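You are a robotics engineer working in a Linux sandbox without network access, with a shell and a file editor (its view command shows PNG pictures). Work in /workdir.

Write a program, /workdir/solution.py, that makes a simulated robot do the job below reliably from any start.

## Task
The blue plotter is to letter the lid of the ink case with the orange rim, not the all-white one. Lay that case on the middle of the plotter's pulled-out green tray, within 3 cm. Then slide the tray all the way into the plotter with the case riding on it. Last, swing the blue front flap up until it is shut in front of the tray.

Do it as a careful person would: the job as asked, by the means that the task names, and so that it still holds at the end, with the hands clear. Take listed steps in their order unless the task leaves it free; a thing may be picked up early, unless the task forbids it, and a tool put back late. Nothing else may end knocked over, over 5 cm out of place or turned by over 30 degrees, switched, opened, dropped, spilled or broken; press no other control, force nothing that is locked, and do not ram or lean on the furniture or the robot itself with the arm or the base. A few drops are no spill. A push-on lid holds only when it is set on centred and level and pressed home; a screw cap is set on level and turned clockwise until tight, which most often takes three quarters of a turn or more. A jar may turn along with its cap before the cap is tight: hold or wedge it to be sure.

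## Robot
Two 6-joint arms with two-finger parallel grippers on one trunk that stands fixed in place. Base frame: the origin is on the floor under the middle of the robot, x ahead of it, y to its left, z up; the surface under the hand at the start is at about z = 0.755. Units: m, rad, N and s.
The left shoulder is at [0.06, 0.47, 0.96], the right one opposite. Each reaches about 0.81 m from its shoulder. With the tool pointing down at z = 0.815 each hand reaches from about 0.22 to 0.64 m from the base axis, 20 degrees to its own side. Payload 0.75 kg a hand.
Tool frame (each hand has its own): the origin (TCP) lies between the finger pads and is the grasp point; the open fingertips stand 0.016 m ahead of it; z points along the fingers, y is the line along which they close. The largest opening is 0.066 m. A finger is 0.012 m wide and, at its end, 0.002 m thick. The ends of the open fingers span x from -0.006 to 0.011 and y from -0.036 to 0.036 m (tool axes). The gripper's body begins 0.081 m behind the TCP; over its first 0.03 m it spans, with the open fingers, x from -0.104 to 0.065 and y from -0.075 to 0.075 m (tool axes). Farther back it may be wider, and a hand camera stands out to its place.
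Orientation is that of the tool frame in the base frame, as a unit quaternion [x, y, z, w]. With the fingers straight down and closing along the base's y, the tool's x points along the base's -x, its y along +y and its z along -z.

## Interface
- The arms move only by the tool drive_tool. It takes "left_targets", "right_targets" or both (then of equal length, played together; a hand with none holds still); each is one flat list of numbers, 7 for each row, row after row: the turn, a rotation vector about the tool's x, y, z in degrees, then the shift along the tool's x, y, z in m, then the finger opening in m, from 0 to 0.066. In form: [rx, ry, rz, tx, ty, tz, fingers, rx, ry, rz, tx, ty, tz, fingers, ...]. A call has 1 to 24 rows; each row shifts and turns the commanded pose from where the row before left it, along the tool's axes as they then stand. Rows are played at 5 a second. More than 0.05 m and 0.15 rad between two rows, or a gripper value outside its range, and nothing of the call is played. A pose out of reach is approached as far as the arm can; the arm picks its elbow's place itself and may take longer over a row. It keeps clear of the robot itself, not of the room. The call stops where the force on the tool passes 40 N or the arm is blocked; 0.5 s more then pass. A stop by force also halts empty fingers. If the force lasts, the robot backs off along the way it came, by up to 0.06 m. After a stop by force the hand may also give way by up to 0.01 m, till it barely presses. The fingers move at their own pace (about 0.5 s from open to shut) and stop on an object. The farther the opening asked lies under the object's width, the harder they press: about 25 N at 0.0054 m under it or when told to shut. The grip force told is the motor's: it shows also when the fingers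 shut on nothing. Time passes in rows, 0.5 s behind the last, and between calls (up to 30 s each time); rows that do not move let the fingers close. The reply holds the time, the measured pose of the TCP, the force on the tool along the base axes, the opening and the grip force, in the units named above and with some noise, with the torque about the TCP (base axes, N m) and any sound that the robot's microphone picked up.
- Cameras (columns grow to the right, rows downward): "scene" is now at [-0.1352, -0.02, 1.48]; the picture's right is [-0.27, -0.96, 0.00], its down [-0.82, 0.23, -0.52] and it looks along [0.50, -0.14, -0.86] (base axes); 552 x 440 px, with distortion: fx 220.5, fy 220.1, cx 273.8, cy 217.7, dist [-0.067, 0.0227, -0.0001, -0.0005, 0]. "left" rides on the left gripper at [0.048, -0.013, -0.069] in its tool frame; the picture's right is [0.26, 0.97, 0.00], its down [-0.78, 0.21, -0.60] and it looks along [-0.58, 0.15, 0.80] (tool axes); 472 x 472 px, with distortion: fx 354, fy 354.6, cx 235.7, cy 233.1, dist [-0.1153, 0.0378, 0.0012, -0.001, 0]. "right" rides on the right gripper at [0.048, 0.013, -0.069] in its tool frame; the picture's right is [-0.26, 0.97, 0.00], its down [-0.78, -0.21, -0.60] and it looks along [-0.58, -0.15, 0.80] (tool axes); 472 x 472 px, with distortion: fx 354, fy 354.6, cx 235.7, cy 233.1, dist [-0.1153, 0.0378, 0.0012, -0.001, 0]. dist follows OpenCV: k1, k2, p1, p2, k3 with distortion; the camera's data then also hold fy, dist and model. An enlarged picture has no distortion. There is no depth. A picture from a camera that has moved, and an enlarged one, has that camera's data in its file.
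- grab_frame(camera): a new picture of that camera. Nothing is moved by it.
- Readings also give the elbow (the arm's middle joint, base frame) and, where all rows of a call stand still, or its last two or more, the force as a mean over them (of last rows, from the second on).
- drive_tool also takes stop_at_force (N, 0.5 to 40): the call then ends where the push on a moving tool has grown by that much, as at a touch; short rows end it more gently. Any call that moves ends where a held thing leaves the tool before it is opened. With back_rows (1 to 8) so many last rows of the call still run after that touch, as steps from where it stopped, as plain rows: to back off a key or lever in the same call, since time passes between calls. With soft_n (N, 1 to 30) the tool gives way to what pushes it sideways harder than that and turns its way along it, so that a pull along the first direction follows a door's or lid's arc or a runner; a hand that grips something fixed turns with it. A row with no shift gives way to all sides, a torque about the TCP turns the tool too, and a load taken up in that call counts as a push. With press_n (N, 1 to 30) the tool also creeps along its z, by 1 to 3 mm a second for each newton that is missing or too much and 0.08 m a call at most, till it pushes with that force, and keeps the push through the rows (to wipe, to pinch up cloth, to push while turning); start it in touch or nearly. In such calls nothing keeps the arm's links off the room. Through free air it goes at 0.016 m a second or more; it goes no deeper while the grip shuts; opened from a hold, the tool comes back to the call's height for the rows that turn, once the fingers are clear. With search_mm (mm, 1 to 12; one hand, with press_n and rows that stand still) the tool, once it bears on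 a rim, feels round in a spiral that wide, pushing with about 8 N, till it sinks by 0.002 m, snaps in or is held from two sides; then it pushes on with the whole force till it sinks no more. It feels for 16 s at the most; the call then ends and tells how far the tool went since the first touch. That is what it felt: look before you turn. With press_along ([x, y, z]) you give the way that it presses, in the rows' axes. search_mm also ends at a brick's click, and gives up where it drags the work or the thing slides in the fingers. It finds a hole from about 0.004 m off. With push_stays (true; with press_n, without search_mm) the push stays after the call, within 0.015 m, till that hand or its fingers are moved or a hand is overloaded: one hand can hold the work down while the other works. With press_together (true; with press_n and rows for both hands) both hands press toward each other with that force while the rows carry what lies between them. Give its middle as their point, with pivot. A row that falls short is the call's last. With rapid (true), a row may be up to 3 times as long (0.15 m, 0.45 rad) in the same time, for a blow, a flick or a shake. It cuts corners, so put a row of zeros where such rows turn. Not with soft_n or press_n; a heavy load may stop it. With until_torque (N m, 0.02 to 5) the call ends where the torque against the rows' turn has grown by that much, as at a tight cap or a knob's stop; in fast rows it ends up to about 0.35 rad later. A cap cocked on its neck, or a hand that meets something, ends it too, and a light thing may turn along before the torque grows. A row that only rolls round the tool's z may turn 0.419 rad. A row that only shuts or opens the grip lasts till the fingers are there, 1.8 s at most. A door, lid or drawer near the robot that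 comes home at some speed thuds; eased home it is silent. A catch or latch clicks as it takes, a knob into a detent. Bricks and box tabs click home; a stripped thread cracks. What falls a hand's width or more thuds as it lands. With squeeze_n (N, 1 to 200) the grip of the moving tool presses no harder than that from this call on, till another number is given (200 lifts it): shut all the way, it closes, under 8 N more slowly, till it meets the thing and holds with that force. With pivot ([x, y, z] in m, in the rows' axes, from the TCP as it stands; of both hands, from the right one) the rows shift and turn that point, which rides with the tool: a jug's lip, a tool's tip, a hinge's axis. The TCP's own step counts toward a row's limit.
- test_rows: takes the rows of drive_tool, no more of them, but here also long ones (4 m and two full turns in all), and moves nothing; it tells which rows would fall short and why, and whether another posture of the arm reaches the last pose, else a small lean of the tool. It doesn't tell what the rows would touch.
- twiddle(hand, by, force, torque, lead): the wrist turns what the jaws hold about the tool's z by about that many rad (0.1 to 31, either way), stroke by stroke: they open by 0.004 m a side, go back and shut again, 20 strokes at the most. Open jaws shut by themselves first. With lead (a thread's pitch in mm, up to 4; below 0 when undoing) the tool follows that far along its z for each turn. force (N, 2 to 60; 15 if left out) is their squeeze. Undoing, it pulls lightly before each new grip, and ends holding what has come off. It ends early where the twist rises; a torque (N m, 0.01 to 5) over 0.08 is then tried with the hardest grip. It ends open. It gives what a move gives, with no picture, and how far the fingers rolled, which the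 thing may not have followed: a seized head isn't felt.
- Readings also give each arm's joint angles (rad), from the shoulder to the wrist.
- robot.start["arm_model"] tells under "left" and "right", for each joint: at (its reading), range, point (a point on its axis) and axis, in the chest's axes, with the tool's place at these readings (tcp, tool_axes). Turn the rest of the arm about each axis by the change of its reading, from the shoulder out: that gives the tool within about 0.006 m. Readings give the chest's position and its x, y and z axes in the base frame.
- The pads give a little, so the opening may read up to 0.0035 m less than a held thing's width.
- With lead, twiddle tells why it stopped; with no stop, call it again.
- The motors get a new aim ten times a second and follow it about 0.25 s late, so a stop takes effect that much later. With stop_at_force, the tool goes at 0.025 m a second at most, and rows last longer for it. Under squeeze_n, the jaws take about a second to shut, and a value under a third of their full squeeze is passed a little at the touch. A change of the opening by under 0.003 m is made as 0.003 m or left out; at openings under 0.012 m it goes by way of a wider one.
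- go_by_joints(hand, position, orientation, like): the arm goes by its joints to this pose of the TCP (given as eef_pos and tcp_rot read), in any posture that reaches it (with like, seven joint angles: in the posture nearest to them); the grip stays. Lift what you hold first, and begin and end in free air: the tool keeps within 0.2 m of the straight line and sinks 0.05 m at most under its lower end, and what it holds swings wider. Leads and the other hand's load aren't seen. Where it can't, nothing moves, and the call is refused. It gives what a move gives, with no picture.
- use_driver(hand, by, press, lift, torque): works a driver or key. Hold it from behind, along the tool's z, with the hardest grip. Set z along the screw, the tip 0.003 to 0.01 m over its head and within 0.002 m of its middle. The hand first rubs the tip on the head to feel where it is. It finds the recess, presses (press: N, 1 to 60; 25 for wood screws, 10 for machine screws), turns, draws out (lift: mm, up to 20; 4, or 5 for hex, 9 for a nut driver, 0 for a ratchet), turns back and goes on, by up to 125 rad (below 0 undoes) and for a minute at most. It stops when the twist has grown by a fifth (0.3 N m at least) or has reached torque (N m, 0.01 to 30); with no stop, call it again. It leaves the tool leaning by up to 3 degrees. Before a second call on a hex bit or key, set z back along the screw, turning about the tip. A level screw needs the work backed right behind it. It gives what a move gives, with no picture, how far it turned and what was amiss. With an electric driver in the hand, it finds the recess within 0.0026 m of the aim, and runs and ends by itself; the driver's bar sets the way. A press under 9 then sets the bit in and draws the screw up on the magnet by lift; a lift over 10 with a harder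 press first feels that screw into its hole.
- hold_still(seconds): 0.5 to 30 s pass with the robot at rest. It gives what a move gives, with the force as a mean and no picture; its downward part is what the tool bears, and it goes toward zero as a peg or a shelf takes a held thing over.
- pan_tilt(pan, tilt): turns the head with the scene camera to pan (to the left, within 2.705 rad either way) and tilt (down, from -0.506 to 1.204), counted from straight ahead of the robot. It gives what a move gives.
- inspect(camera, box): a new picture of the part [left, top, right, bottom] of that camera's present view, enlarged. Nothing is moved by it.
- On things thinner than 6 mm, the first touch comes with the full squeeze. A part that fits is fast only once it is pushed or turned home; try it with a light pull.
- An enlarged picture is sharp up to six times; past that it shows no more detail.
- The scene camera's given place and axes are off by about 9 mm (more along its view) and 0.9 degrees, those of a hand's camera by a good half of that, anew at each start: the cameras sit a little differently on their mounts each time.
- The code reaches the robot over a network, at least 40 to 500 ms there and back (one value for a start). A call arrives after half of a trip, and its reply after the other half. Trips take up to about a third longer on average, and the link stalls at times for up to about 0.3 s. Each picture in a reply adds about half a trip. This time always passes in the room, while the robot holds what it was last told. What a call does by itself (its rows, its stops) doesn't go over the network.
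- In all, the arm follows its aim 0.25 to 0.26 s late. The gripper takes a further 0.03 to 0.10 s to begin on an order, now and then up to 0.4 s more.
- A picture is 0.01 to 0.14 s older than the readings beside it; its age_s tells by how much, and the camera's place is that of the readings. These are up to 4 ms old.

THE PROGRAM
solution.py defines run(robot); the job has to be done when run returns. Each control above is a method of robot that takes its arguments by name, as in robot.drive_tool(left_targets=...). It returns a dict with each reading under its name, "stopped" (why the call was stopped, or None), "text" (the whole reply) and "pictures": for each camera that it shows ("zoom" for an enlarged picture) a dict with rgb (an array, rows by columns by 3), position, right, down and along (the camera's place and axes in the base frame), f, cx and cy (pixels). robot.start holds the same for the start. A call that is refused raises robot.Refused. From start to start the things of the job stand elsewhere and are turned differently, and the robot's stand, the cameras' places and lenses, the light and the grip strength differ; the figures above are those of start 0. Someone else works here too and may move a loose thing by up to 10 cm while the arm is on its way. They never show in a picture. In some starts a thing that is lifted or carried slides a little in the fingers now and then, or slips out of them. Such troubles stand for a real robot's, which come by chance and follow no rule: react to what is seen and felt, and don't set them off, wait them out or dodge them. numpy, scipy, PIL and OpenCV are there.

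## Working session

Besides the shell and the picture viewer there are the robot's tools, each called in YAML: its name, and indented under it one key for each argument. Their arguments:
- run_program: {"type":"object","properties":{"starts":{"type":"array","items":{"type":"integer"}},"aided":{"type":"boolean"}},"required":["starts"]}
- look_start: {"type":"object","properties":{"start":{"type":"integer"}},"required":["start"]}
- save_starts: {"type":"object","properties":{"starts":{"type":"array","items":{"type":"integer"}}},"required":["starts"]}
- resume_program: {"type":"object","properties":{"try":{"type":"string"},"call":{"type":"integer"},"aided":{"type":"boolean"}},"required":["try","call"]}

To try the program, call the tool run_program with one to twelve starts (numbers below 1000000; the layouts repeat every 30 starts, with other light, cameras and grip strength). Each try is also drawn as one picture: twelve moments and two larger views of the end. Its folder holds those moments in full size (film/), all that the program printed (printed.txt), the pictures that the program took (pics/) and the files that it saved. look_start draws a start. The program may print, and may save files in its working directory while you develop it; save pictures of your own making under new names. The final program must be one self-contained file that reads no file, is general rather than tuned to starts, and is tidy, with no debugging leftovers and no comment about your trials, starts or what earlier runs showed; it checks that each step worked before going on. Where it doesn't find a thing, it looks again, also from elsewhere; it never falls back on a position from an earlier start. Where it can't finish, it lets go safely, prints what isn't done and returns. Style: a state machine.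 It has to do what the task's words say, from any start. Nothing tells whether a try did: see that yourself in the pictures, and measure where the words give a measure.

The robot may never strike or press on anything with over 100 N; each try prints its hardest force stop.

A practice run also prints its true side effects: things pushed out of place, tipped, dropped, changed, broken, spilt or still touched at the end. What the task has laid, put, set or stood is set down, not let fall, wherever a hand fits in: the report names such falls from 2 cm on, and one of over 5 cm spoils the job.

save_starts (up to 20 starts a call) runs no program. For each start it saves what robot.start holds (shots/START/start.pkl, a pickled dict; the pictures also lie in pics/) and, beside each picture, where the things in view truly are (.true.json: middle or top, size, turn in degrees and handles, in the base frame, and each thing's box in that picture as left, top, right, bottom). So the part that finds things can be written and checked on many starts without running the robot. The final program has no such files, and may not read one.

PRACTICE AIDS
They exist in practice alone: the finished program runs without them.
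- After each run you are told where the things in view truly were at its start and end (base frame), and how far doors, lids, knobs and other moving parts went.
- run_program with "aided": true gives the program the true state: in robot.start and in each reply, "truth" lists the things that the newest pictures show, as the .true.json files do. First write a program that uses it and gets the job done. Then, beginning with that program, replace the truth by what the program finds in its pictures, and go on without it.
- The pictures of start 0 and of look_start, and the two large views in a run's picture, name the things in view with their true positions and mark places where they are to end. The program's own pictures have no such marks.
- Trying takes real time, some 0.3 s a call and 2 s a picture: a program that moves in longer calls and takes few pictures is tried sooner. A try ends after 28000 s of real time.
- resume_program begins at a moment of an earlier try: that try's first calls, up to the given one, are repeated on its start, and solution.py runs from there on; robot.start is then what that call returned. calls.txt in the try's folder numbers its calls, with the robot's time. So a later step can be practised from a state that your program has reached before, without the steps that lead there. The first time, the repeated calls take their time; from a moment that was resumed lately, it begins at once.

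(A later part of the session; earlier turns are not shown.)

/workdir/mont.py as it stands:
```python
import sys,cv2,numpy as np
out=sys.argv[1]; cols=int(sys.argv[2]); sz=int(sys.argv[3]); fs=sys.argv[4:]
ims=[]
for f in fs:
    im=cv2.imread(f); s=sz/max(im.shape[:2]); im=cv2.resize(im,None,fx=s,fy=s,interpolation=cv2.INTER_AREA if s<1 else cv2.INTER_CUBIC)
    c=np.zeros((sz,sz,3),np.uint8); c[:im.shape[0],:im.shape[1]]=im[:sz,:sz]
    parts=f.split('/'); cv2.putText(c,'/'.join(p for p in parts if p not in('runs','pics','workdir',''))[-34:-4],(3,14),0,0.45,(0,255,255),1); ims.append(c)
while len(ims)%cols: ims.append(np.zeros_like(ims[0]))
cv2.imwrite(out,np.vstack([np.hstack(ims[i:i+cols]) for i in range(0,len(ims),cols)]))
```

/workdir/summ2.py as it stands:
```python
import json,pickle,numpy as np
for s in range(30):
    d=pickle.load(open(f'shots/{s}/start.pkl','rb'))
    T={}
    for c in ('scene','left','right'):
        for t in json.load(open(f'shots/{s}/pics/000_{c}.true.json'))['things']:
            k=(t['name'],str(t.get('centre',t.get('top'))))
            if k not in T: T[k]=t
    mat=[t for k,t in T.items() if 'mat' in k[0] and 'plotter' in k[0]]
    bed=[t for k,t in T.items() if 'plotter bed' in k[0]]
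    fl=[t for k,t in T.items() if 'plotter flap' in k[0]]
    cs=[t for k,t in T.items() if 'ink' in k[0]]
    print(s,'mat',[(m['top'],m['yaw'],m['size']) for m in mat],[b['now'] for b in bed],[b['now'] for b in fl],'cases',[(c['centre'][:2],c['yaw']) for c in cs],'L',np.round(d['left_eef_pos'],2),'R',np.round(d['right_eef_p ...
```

```bash
cd /workdir && python3 summ2.py; ls runs runs/005_start0 runs/005_start0/pics | head -100; cat shots/0/pics/000_scene.true.json | head -c 3500
```

```text
0 mat [([0.48, -0.085, 0.787], -90.0, [0.22, 0.138])] [0.135] [90.0] cases [([0.339, 0.067], 90.0), ([0.29, -0.27], 180.0)] L [0.35 0.06 0.96] R [ 0.4  -0.22  0.99] 220.5
1 mat [([0.48, -0.035, 0.787], -90.0, [0.22, 0.138])] [0.135] [90.0] cases [([0.292, 0.263], 178.0), ([0.36, -0.184], -180.0)] L [0.32 0.16 1.06] R [ 0.28 -0.09  1.05] 256.1
2 mat [([0.258, 0.845, 0.787], -45.0, [0.22, 0.138])] [0.135] [90.0] cases [([0.042, 0.891], -135.0), ([0.325, 0.608], -135.0)] L [0.29 0.38 1.03] R [0.29 0.02 0.99] 229.2
3 mat [([0.48, -0.585, 0.787], -90.0, [0.22, 0.138])] [0.135] [90.0] cases [([0.302, -0.399], 88.0)] L [ 0.29 -0.02  1.  ] R [ 0.3  -0.39  1.06] 242.5
4 mat [([0.53, 0.065, 0.787], -90.0, [0.22, 0.138])] [0.135] [90.0] cases [([0.342, 0.289], -1.0), ([0.332, -0.12], 180.0)] L [0.46 0.35 0.99] R [ 0.29 -0.05  1.04] 224.5
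5 mat [([0.562, -0.117, 0.787], -135.0, [0.22, 0.138])] [0.135] [90.0] cases [([0.582, 0.168], 135.0), ([0.299, -0.115], 135.0)] L [0.36 0.68 1.01] R [ 0.34 -0.24  1.08] 250.2
6 mat [([0.562, -0.117, 0.787], -135.0, [0.22, 0.138])] [0.135] [90.0] cases [([0.602, 0.163], 133.0), ([0.321, -0.137], 135.0)] L [0.36 0.68 1.  ] R [ 0.32 -0.15  1.07] 278.5
7 mat [([0.53, 0.065, 0.787], -90.0, [0.22, 0.138])] [0.135] [90.0] cases [([0.404, 0.264], -90.0), ([0.317, -0.12], 180.0)] L [0.39 0.21 0.99] R [ 0.28 -0.09  1.08] 269.6
8 mat [([0.48, -0.085, 0.787], -90.0, [0.22, 0.138])] [0.135] [90.0] cases [([0.36, 0.071], 180.0), ([0.36, -0.329], 180.0)] L [0.28 0.06 1.06] R [ 0.37 -0.27  1.03] 307.7
9 mat [([0.562, -0.117, 0.787], -135.0, [0.22, 0.138])] [0.135] [90.0] cases [([0.589, 0.197], -44.0), ([0.299, -0.115], 135.0)] L [0.34 0.1  1.02] R [ 0.26 -0.12  1.08] 242.9
10 mat [([0.633, -0.612, 0.787], -135.0, [0.22, 0.138])] [0.135] [90.0] cases [([0.619, -0.354], 44.0), ([0.375, -0.699], 135.0)] L [ 0.35 -0.01  0.96] R [ 0.29 -0.42  0.98] 276.8
11 mat [([0.562, -0.117, 0.787], -135.0, [0.22, 0.138])] [0.135] [90.0] cases [([0.561, 0.105], 47.0), ([0.31, -0.199], 135.0)] L [0.28 0.08 1.08] R [ 0.31 -0.17  1.05] 284.6
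12 mat [([0.53, -0.035, 0.787], -90.0, [0.22, 0.138])] [0.135] [90.0] cases [([0.425, 0.169], 2.0), ([0.45, -0.22], 180.0)] L [0.34 0.11 1.02] R [ 0.32 -0.16  1.03] 285.1
13 mat [([0.47, 0.633, 0.787], -45.0, [0.22, 0.138])] [0.135] [90.0] cases [([0.175, 0.674], -137.0)] L [0.07 0.83 0.98] R [0.29 0.04 0.96] 243.5
14 mat [([0.48, 0.015, 0.787], -90.0, [0.22, 0.138])] [0.135] [90.0] cases [([0.392, 0.23], 180.0), ([0.392, -0.17], 180.0)] L [0.43 0.26 1.  ] R [ 0.34 -0.11  0.99] 268.8
15 mat [([0.43, -0.035, 0.787], -90.0, [0.22, 0.138])] [0.135] [90.0] cases [([0.305, 0.193], 2.0), ([0.239, -0.22], 180.0)] L [0.33 0.14 1.05] R [ 0.31 -0.17  1.05] 224.4
16 mat [([0.265, -0.73, 0.787], -180.0, [0.22, 0.138])] [0.135] [90.0] cases [([0.45, -0.65], 89.0)] L [0.19 0.47 0.91] R [ 0.19 -0.47  0.91] 241.3
17 mat [([0.612, 0.562, 0.787], -45.0, [0.22, 0.138])] [0.135] [90.0] cases [([0.356, 0.61], 136.0), ([0.599, 0.288], -135.0)] L [0.38 0.42 1.05] R [0.29 0.02 0.96] 301.2
18 mat [([0.48, -0.085, 0.787], -90.0, [0.22, 0.138])] [0.135] [90.0] cases [([0.272, 0.085], 91.0), ([0.36, -0.311], 180.0)] L [0.35 0.07 0.99] R [ 0.31 -0.17  1.07] 229.2
19 mat [([0.465, -0.53, 0.787], -180.0, [0.22, 0.138])] [0.135] [90.0] cases [([0.68, -0.325], 90.0), ([0.28, -0.325], 90.0)] L [ 0.29 -0.05  0.96] R [ 0.28 -0.36  1.05] 304.4
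20 mat [([0.562, -0.117, 0.787], -135.0, [0.22, 0.138])] [0.135] [90.0] cases [([0.598, 0.088], 135.0), ([0.315, -0.194], 135.0)] L [0.36 0.67 0.99] R [ 0.34 -0.25  1.09] 297.6
21 mat [([0.43, 0.015, 0.787], -90.0, [0.22, 0.138])] [0.135] [90.0] cases [([0.338, 0.23], -180.0), ([0.338, -0.17], -180.0)] L [0.31 0.17 1.06] R [ 0.27 -0.11  1.07] 241.0
22 mat [([0.43, -0.035, 0.787], -90.0, [0.22, 0.138])] [0.135] [90.0] cases [([0.263, 0.167], -89.0), ([0.342, -0.22], 180.0)] L [0.27 0.11 1.06] R [ 0.32 -0.16  1.07] 271.3
23 mat [([0.565, -0.43, 0.787], -180.0, [0.22, 0.138])] [0.135] [90.0] cases [([0.725, -0.322], -179.0), ([0.324, -0.31], 90.0)] L [ 0.29 -0.03  0.96] R [ 0.37 -0.4   1.02] 231.6
24 mat [([0.562, -0.329, 0.787], -135.0, [0.22, 0.138])] [0.135] [90.0] cases [([0.615, -0.106], 135.0), ([0.332, -0.389], 135.0)] L [0.41 0.57 1.03] R [ 0.3  -0.4   1.06] 291.8
25 mat [([0.515, -0.48, 0.787], -180.0, [0.22, 0.138])] [0.135] [90.0] cases [([0.735, -0.333], 2.0), ([0.33, -0.326], 90.0)] L [ 0.29 -0.04  0.96] R [ 0.3  -0.33  1.05] 269.3
26 mat [([0.562, -0.117, 0.787], -135.0, [0.22, 0.138])] [0.135] [90.0] cases [([0.607, 0.107], 47.0), ([0.288, -0.104], 135.0)] L [0.36 0.68 1.02] R [ 0.41 -0.3   1.01] 254.5
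27 mat [([0.43, -0.335, 0.787], -90.0, [0.22, 0.138])] [0.135] [90.0] cases [([0.272, -0.088], 1.0), ([0.261, -0.52], 180.0)] L [ 0.29 -0.02  0.96] R [ 0.29 -0.41  1.07] 278.2
28 mat [([0.562, -0.612, 0.787], -135.0, [0.22, 0.138])] [0.135] [90.0] cases [([0.59, -0.414], 135.0), ([0.308, -0.697], 135.0)] L [ 0.35 -0.01  0.96] R [ 0.29 -0.36  1.02] 289.0
29 mat [([0.562, -0.612, 0.787], -135.0, [0.22, 0.138])] [0.135] [90.0] cases [([0.59, -0.414], 135.0), ([0.308, -0.697], 135.0)] L [ 0.29 -0.03  0.96] R [ 0.31 -0.4   1.03] 221.8
runs:
002_start1
004_start0
005_start0

runs/005_start0:
calls.txt
film
film.png
fl20.pkl
fl20.png
fl35.pkl
fl35.png
fl50.pkl
fl50.png
fl66.pkl
fl66.png
fr20.pkl
fr20.png
fr35.pkl
fr35.png
fr50.pkl
fr50.png
fr66.pkl
fr66.png
pics
printed.txt
s0l.pkl
s0l.png
s0r.pkl
s0r.png
s1l.pkl
s1l.png
s1r.pkl
s1r.png
s2l.pkl
s2l.png
s2r.pkl
s2r.png
s3l.pkl
s3l.png
s3r.pkl
s3r.png
s4l.pkl
s4l.png
s4r.pkl
s4r.png
s5l.pkl
s5l.png
s5r.pkl
s5r.png
s6l.pkl
s6l.png
s6r.pkl
s6r.png
s7l.pkl
s7l.png
s7r.pkl
s7r.png
s8l.pkl
s8l.png
s8r.pkl
s8r.png
s9l.pkl
s9l.png
s9r.pkl
s9r.png
solution.py

runs/005_start0/pics:
000_left.json
000_left.png
000_right.json
000_right.png
000_scene.json
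000_scene.png
005_left.json
005_left.png
007_left.json
007_left.png
009_left.json
009_left.png
011_left.json
011_left.png
017_right.json
017_right.png
020_right.json
020_right.png
022_right.json
022_right.png
024_right.json
024_right.png
053_left.json
053_left.png
054_right.json
054_right.png
056_left.json
056_left.png
057_right.json
057_right.png
{"time_s": 0.0, "things": [{"name": "shut ink case", "centre": [0.339, 0.067, 0.764], "size": [0.078, 0.052, 0.019], "yaw": 90.0, "tilt": 0, "foot_top_z": [0.755, 0.774], "box": [205, 213, 228, 230]}, {"name": "pen plotter mat", "top": [0.48, -0.085, 0.787], "size": [0.22, 0.138], "yaw": -90.0}, {"name": "pen plotter bed", "centre": [0.477, -0.085, 0.784], "handles": [[0.405, -0.085, 0.8]], "moves": "slides", "axis": [-1.0, 0.0, 0.0], "now": 0.135, "shut_open": [0.0, 0.135], "box": [219, 164, 280, 202]}, {"name": "pen plotter flap", "centre": [0.483, -0.085, 0.774], "handles": [[0.448, -0.085, 0.762]], "moves": "turns", "axis": [0.0, -1.0, 0.0], "pivot": [0.528, -0.085, 0.771], "now": 90.0, "shut_open": [0.0, 90.0], "box": [199, 167, 295, 202]}, {"name": "pen plotter start button", "centre": [0.557, -0.257, 0.895], "handles": [[0.555, -0.257, 0.897]], "moves": "slides", "axis": [0.75, 0.0, -0.66], "now": -0.0, "shut_open": [0.0, 0.003]}, {"name": "pen plotter power button", "centre": [0.557, -0.307, 0.895], "handles": [[0.555, -0.307, 0.897]], "moves": "slides", "axis": [0.75, 0.0, -0.66], "now": -0.0, "shut_open": [0.0, 0.003]}, {"name": "shut ink case", "centre": [0.29, -0.27, 0.764], "size": [0.078, 0.052, 0.019], "yaw": 180.0, "tilt": 0, "foot_top_z": [0.755, 0.774], "box": [295, 202, 315, 222]}, {"name": "pen plotter", "centre": [0.615, -0.085, 0.839], "size": [0.516, 0.17, 0.168], "yaw": -90.0, "tilt": 0, "foot_top_z": [0.755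, 0.923], "box": [185, 119, 304, 187]}, {"name": "credenza top right drawer", "centre": [0.453, -0.084, 0.621], "handles": [[0.256, -0.084, 0.643]], "moves": "slides", "axis": [-1.0, 0.0, 0.0], "now": 0.0, "shut_open": [0.0, 0.315], "box": [207, 226, 310, 254]}, {"name": "jar lid", "centre": [0.705, 0.255, 0.934], "size": [0.114, 0.111, 0.04], "yaw": 180.0, "tilt": 0, "foot_top_z": [0.914, 0.954], "handles": [[0.705, 0.255, 0.95]], "box": [134, 125, 164, 146]}, {"name": "wired paper posy", "centre": [0.705, 0.255, 0.874], "size": [0.094, 0.094, 0.033], "yaw": -60.0, "tilt": 0, "foot_top_z": [0.858, 0.891]}, {"name": "jar lid", "centre": [0.635, 0.36, 0.919], "size": [0.114, 0.111, 0.04], "yaw": 180.0, "tilt": 0, "foot_top_z": [0.899, 0.939], "handles": [[0.635, 0.36, 0.935]], "box": [106, 143, 136, 163]}, {"name": "wired paper posy", "centre": [0.705, 0.255, 0.841], "size": [0.094, 0.094, 0.033], "yaw": -100.0, "tilt": 0, "foot_top_z": [0.825, 0.858]}, {"name": "wired paper posy", "centre": [0.635, 0.36, 0.861], "size": [0.094, 0.094, 0.029], "yaw": -60.0, "tilt": 0, "foot_top_z": [0.847, 0.876]}, {"name": "flower jar", "centre": [0.705, 0.255, 0.837], "size": [0.12, 0.117, 0.165], "yaw": 180.0, "tilt": 0, "foot_top_z": [0.755, 0.92], "box": [136, 143, 172, 175]}, {"name": "wired paper posy", "centre": [0.705, 0.255, 0.808], "size": [0.094, 0.094, 0.033], "yaw": -140.0, "tilt": 0, "foot_top_z": [0.792, 0.825]}]}
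```

View /workdir/start0/pics/000_scene.png

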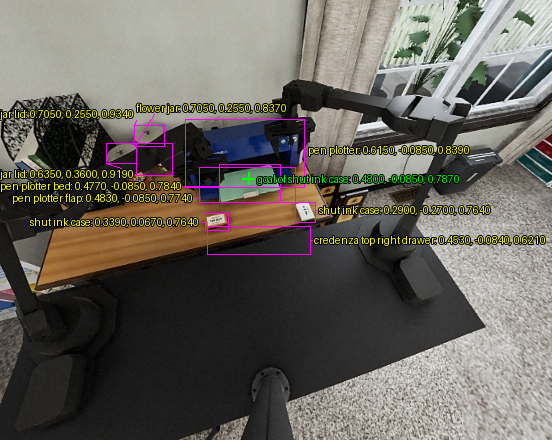

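```bash
cd /workdir && cat e2.py; cat devlib.py
```

```text
def run(robot):
    R=Arm(robot,'right'); L=Arm(robot,'left')
    L.move([0.35,0.3,1.0],DOWN); L.move([0.37,0.33,0.80],rz(D(0))@ry(D(25))@DOWN,tag='Lcal')
    for g in (0.066,0.05,0.035,0.02):
        L.move(g=g,extra=3); save('fl%d'%(g*1000),robot.grab_frame(camera='left'),'left')
    L.move([0.35,0.3,0.9],DOWN,g=0.066)
    R.move([0.33,-0.1,0.9],DOWN); R.move([0.31,-0.1,0.80],ry(D(25))@DOWN,tag='Rcal')
    for g in (0.066,0.05,0.035,0.02):
        R.move(g=g,extra=3); save('fr%d'%(g*1000),robot.grab_frame(camera='right'),'right')
    R.move([0.32,-0.1,0.80],DOWN,g=0.066,tag='down')
    for z in (0.78,0.77,0.76,0.75,0.74): R.move([0.32,-0.1,z],extra=1,tag='press')
    R.move(extra=2,tag='zero'); R.move(extra=2,tag='zero')
    R.move([0.32,-0.1,0.80],extra=2,tag='up'); R.move([0.32,-0.1,0.83],extra=2,tag='up'); R.move([0.32,-0.1,0.80],extra=2,tag='dn')
    r=R.move([0.32,-0.1,0.74],step=0.005,stop_at_force=6,tag='touch'); print(r['text'][:200])
    R.p=R.meas()[0]
    R.move(R.p+[0,0,0.03],extra=2,tag='up');R.move(R.p+[0,0,0.03],extra=2,tag='up'); R.move(R.p+[0,0,-0.03],extra=2,tag='dn')
    T=ry(D(-50))@DOWN
    R.r=robot.go_by_joints(hand='right',position=[0.35,-0.085,0.84],orientation=list(Rot.from_matrix(T).as_quat())); R.p=np.array([0.35,-0.085,0.84]); R.R=T; R.log('gbj')
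    R.move([0.37,-0.085,0.805],g=0,extra=2)
    R.move([0.535,-0.085,0.807],step=0.015,tag='push',extra=1)
    R.move([0.39,-0.085,0.82],tag='back',extra=2)
    L.move([0.42,0.2,0.80],rz(D(-90))@ry(D(-20))@DOWN,tag='Lside')
    def shot(n):
        save(n+'l',robot.grab_frame(camera='left'),'left')
        t=[x for x in R.r.get('truth',[])]
        r=robot.grab_frame(camera='right'); save(n+'r',r,'right')
        print([ (x['name'],x.get('now')) for x in r['truth'] if 'flap' in x['name']] if isinstance(r['truth'],list) else r['truth'])
    R.move([0.40,-0.01,0.79],tag='pre'); R.move([0.40,-0.01,0.755],step=0.01,tag='table'); shot('s0')
    R.move([0.42,-0.01,0.757],step=0.005,tag='in');shot('s1')
    R.move([0.44,-0.01,0.757],step=0.005,tag='in');shot('s2')
    R.move([0.444,-0.01,0.785],step=0.005,tag='lift');shot('s3')
    R.move([0.452,-0.01,0.81],step=0.005,tag='lift');shot('s4')
    R.move([0.47,-0.01,0.83],step=0.005,tag='lift');shot('s5')
    R.move([0.44,-0.01,0.81],step=0.005,tag='away');shot('s6')
    R.move([0.47,-0.01,0.83],step=0.005,tag='lift');
    R.move([0.495,-0.01,0.845],step=0.005,tag='lift');shot('s7')
    r=R.move([0.525,-0.01,0.845],step=0.005,tag='lift');shot('s8'); print(r['text'][-300:])
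    R.move([0.45,-0.01,0.86],tag='back');shot('s9')
import pickle, time
import numpy as np, cv2
from scipy.spatial.transform import Rotation as Rot
np.set_printoptions(precision=4,suppress=True,linewidth=200)
def rz(a): c,s=np.cos(a),np.sin(a); return np.array([[c,-s,0],[s,c,0],[0,0,1.]])
def ry(a): c,s=np.cos(a),np.sin(a); return np.array([[c,0,s],[0,1.,0],[-s,0,c]])
def rx(a): c,s=np.cos(a),np.sin(a); return np.array([[1.,0,0],[0,c,-s],[0,s,c]])
DOWN=np.diag([-1.,1,-1]); D=np.radians
class Arm:
    def __init__(s,robot,h):
        s.robot=robot; s.h=h; s.r=robot.start
        s.p=np.array(s.r[h+'_eef_pos']); s.R=Rot.from_quat(s.r[h+'_tcp_rot']).as_matrix(); s.g=0.066
    def meas(s): return np.array(s.r[s.h+'_eef_pos']),Rot.from_quat(s.r[s.h+'_tcp_rot']).as_matrix()
    def log(s,tag=''):
        p,R=s.meas(); r=s.r
        print(tag,'t',r['clock'],'cmd',s.p,'err',np.round((p-s.p)*1000,1),'rot',np.round(np.degrees(Rot.from_matrix(R@s.R.T).as_rotvec()),1),'F',r[s.h+'_contact_force'],'open',r[s.h+'_opening'],r[s.h+'_grip_force'],'q',r[s.h+'_joint angles'],r['stopped'])
    def move(s,p=None,R=None,g=None,step=0.03,ang=0.12,extra=0,tag='',**kw):
        p=s.p if p is None else np.array(p,float); R=s.R if R is None else R; g=s.g if g is None else g
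        rv=Rot.from_matrix(s.R.T@R).as_rotvec()
        n=int(max(1,np.ceil(np.linalg.norm(p-s.p)/step),np.ceil(np.linalg.norm(rv)/ang)))
        rows=[]; Rk=s.R.copy()
        for k in range(n):
            rows.append(list(np.degrees(rv/n))+list(Rk.T@(p-s.p)/n)+[g]); Rk=Rk@Rot.from_rotvec(rv/n).as_matrix()
        rows+= [[0]*6+[g]]*extra
        for i in range(0,len(rows),24):
            s.r=s.robot.drive_tool(**{s.h+'_targets':[float(x) for r in rows[i:i+24] for x in r]},**kw)
            if s.r['stopped']: break
        s.p,s.R,s.g=p,R,g
        s.log(tag); return s.r
def save(name,r,cam):
    pic=r['pictures'][cam]
    cv2.imwrite(name+'.png',pic['rgb'][:,:,::-1]); pickle.dump((pic,{k:v for k,v in r.items() if k!='pictures'}),open(name+'.pkl','wb'))
```

```bash
cd /workdir && python3 mont.py v/m.png 4 400 shots/0/pics/000_left.png shots/0/pics/000_right.png shots/8/pics/000_left.png shots/14/pics/000_left.png runs/005_start0/s0l.png runs/005_start0/s0r.png runs/005_start0/s7l.png runs/005_start0/s7r.png runs/005_start0/s9l.png runs/005_start0/s9r.png runs/005_start0/fl66.png runs/005_start0/fr66.png; cat runs/005_start0/printed.txt | cut -c1-260 | tail -42
```

```text
left_tcp_rot: [0.001, 1.0, -0.002, -0.007]
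left_contact_force: [-1.1, 1.1, -0.3]
left_torque: [-0.06, 0.06, 0.01]
left_opening: 0.0659
left_grip_forc
up t 38.0 cmd [ 0.3261 -0.0943  0.8079] err [ -5.4  -7.5 -20.2] rot [-1.   0.1 -0.2] F [0.0, 1.5, -7.7] open 0.0657 0.0 q [0.958, 0.602, 0.0, 1.639, -0.01, 0.916, 0.965] None
up t 39.3 cmd [ 0.3261 -0.0943  0.8379] err [ -5.   -8.9 -20.6] rot [-1.   0.1 -0.2] F [-0.4, 0.4, -8.9] open 0.0657 0.0 q [0.956, 0.541, 0.0, 1.628, -0.009, 0.986, 0.963] None
dn t 40.7 cmd [ 0.3261 -0.0943  0.8079] err [ 0.8 -1.1  0.9] rot [ 1.  -1.4 -0.2] F [1.2, 1.9, 5.3] open 0.0657 0.1 q [0.955, 0.56, 0.0, 1.63, -0.01, 0.922, 0.963] None
gbj t 42.8 cmd [ 0.35  -0.085  0.84 ] err [ -0.1  -3.6 -11.2] rot [-1.3  0.7 -0.5] F [3.4, 8.2, -2.6] open 0.0657 0.0 q [1.227, 0.56, 0.0, 1.852, -1.223, 0.873, 2.135] None
 t 44.2 cmd [ 0.37  -0.085  0.805] err [-4.2 -2.8 -6.6] rot [-0.9  0.5  0.2] F [-5.7, -10.1, 6.2] open 0.0 19.3 q [1.19, 0.646, 0.0, 1.829, -1.312, 0.822, 2.213] None
push t 47.3 cmd [ 0.535 -0.085  0.807] err [-6.6 -1.9 -9.4] rot [-0.8  1.   0.4] F [-15.2, -13.3, 5.5] open 0.0 20.2 q [0.88, 0.843, 0.0, 1.4, -1.213, 0.672, 1.782] None
back t 49.3 cmd [ 0.39  -0.085  0.82 ] err [  0.5  -5.6 -21.1] rot [-2.2  1.3  0.4] F [6.8, 11.5, -10.0] open 0.0 19.6 q [1.131, 0.66, 0.0, 1.784, -1.295, 0.796, 2.121] None
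Lside t 52.7 cmd [0.42 0.2  0.8 ] err [-0.4 -2.4 -0.4] rot [-0.1  0.4 -0.1] F [-12.6, 5.1, 2.9] open 0.0659 0.0 q [0.513, 0.504, 0.0, 1.826, 0.489, 0.7, -1.417] None
pre t 53.8 cmd [ 0.4  -0.01  0.79] err [-3.5 -5.4 -6. ] rot [-0.8  0.6  0.3] F [-5.5, -15.0, 6.2] open 0.0 19.3 q [1.185, 0.859, 0.0, 1.429, -1.159, 0.878, 1.977] None
table t 55.3 cmd [ 0.4   -0.01   0.755] err [-1.3 -1.4 15.8] rot [-0.7 -0.6  0.2] F [-0.4, 0.2, 0.2] open 0.0006 1.4 q [1.19, 0.904, 0.0, 1.4, -1.196, 0.885, 2.018] stopped in row 4 (right hand): the force on the tool passed its limit at 40 N (the readings are
[('pen plotter flap', 90.0)]
in t 57.1 cmd [ 0.42  -0.01   0.757] err [-2.2 -1.1 22.1] rot [-0.2 -0.6 -0.1] F [-8.2, -13.3, 6.0] open 0.0 0.1 q [1.154, 0.904, 0.0, 1.363, -1.183, 0.869, 1.969] None
[('pen plotter flap', 90.0)]
in t 58.9 cmd [ 0.44  -0.01   0.757] err [-8.7  2.  21.6] rot [-0.1 -0.2  0.5] F [-13.2, -15.5, 6.6] open 0.0 0.0 q [1.129, 0.923, 0.0, 1.319, -1.169, 0.85, 1.923] None
[('pen plotter flap', 90.0)]
lift t 60.8 cmd [ 0.444 -0.01   0.785] err [-10.5  -3.9  -8.6] rot [-2.3  1.2  0.8] F [-3.0, -0.6, -11.0] open 0.0 0.1 q [1.119, 0.923, 0.0, 1.316, -1.131, 0.857, 1.854] None
[('pen plotter flap', 89.4)]
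lift t 62.8 cmd [ 0.452 -0.01   0.81 ] err [-15.3  -3.  -10.6] rot [-2.6  1.5  0.7] F [-8.1, -2.9, -9.5] open 0.0006 1.2 q [1.114, 0.881, 0.0, 1.307, -1.084, 0.88, 1.784] None
[('pen plotter flap', 74.1)]
lift t 64.7 cmd [ 0.47 -0.01  0.83] err [-12.   -0.7  -3.5] rot [-2.   1.   0.5] F [-5.9, -2.5, -5.4] open 0.0003 0.9 q [1.08, 0.86, 0.0, 1.246, -1.047, 0.89, 1.693] None
[('pen plotter flap', 48.6)]
away t 67.1 cmd [ 0.44 -0.01  0.81] err [-2.2 -4.3  1.6] rot [-1.7  0.5 -0.2] F [9.2, 18.7, -8.2] open 0.0 0.1 q [1.114, 0.855, 0.0, 1.321, -1.098, 0.888, 1.806] None
[('pen plotter flap', 48.8)]
lift t 69.5 cmd [ 0.47 -0.01  0.83] err [-9.  -6.8 -2.7] rot [-2.1  0.8 -0.1] F [-5.1, -3.0, -7.2] open 0.0001 0.4 q [1.072, 0.852, 0.0, 1.26, -1.052, 0.888, 1.7] None
lift t 71.2 cmd [ 0.495 -0.01   0.845] err [-7.6 -0.5 10.2] rot [-0.8  0.3  0.5] F [-8.0, -12.7, -0.9] open 0.0 0.1 q [1.031, 0.852, 0.0, 1.159, -1.002, 0.892, 1.587] None
[('pen plotter flap', 21.2)]
lift t 73.4 cmd [ 0.525 -0.01   0.845] err [-6.4  0.  24.5] rot [ 0.  -0.4  0.3] F [-17.1, -20.7, 3.9] open 0.0004 1.2 q [0.986, 0.89, 0.0, 1.042, -0.962, 0.894, 1.492] None
[('pen plotter flap', 2.2)]
, 1.492]
right_elbow: [0.2102, -0.2449, 1.1031]
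right joints allow a turn about the tool's z of: [1.571, -4.538]
chest position: [-0.0001, -0.0001, 0.96]
chest axes: [[1.0, 0.0, 0.0001], [0.0, 1.0, 0.0001], [-0.0001, -0.0001, 1.0]]
head pan, tilt: [-0.274, 1.028]
stops so far: 2, the hardest at 55 N
back t 74.7 cmd [ 0.45 -0.01  0.86] err [-2.1 -2.2  0.1] rot [-1.6  0.6  0.1] F [11.1, 18.3, -7.2] open 0.0 0.0 q [1.098, 0.78, 0.0, 1.279, -1.021, 0.929, 1.667] None
[('pen plotter flap', 2.8)]
```

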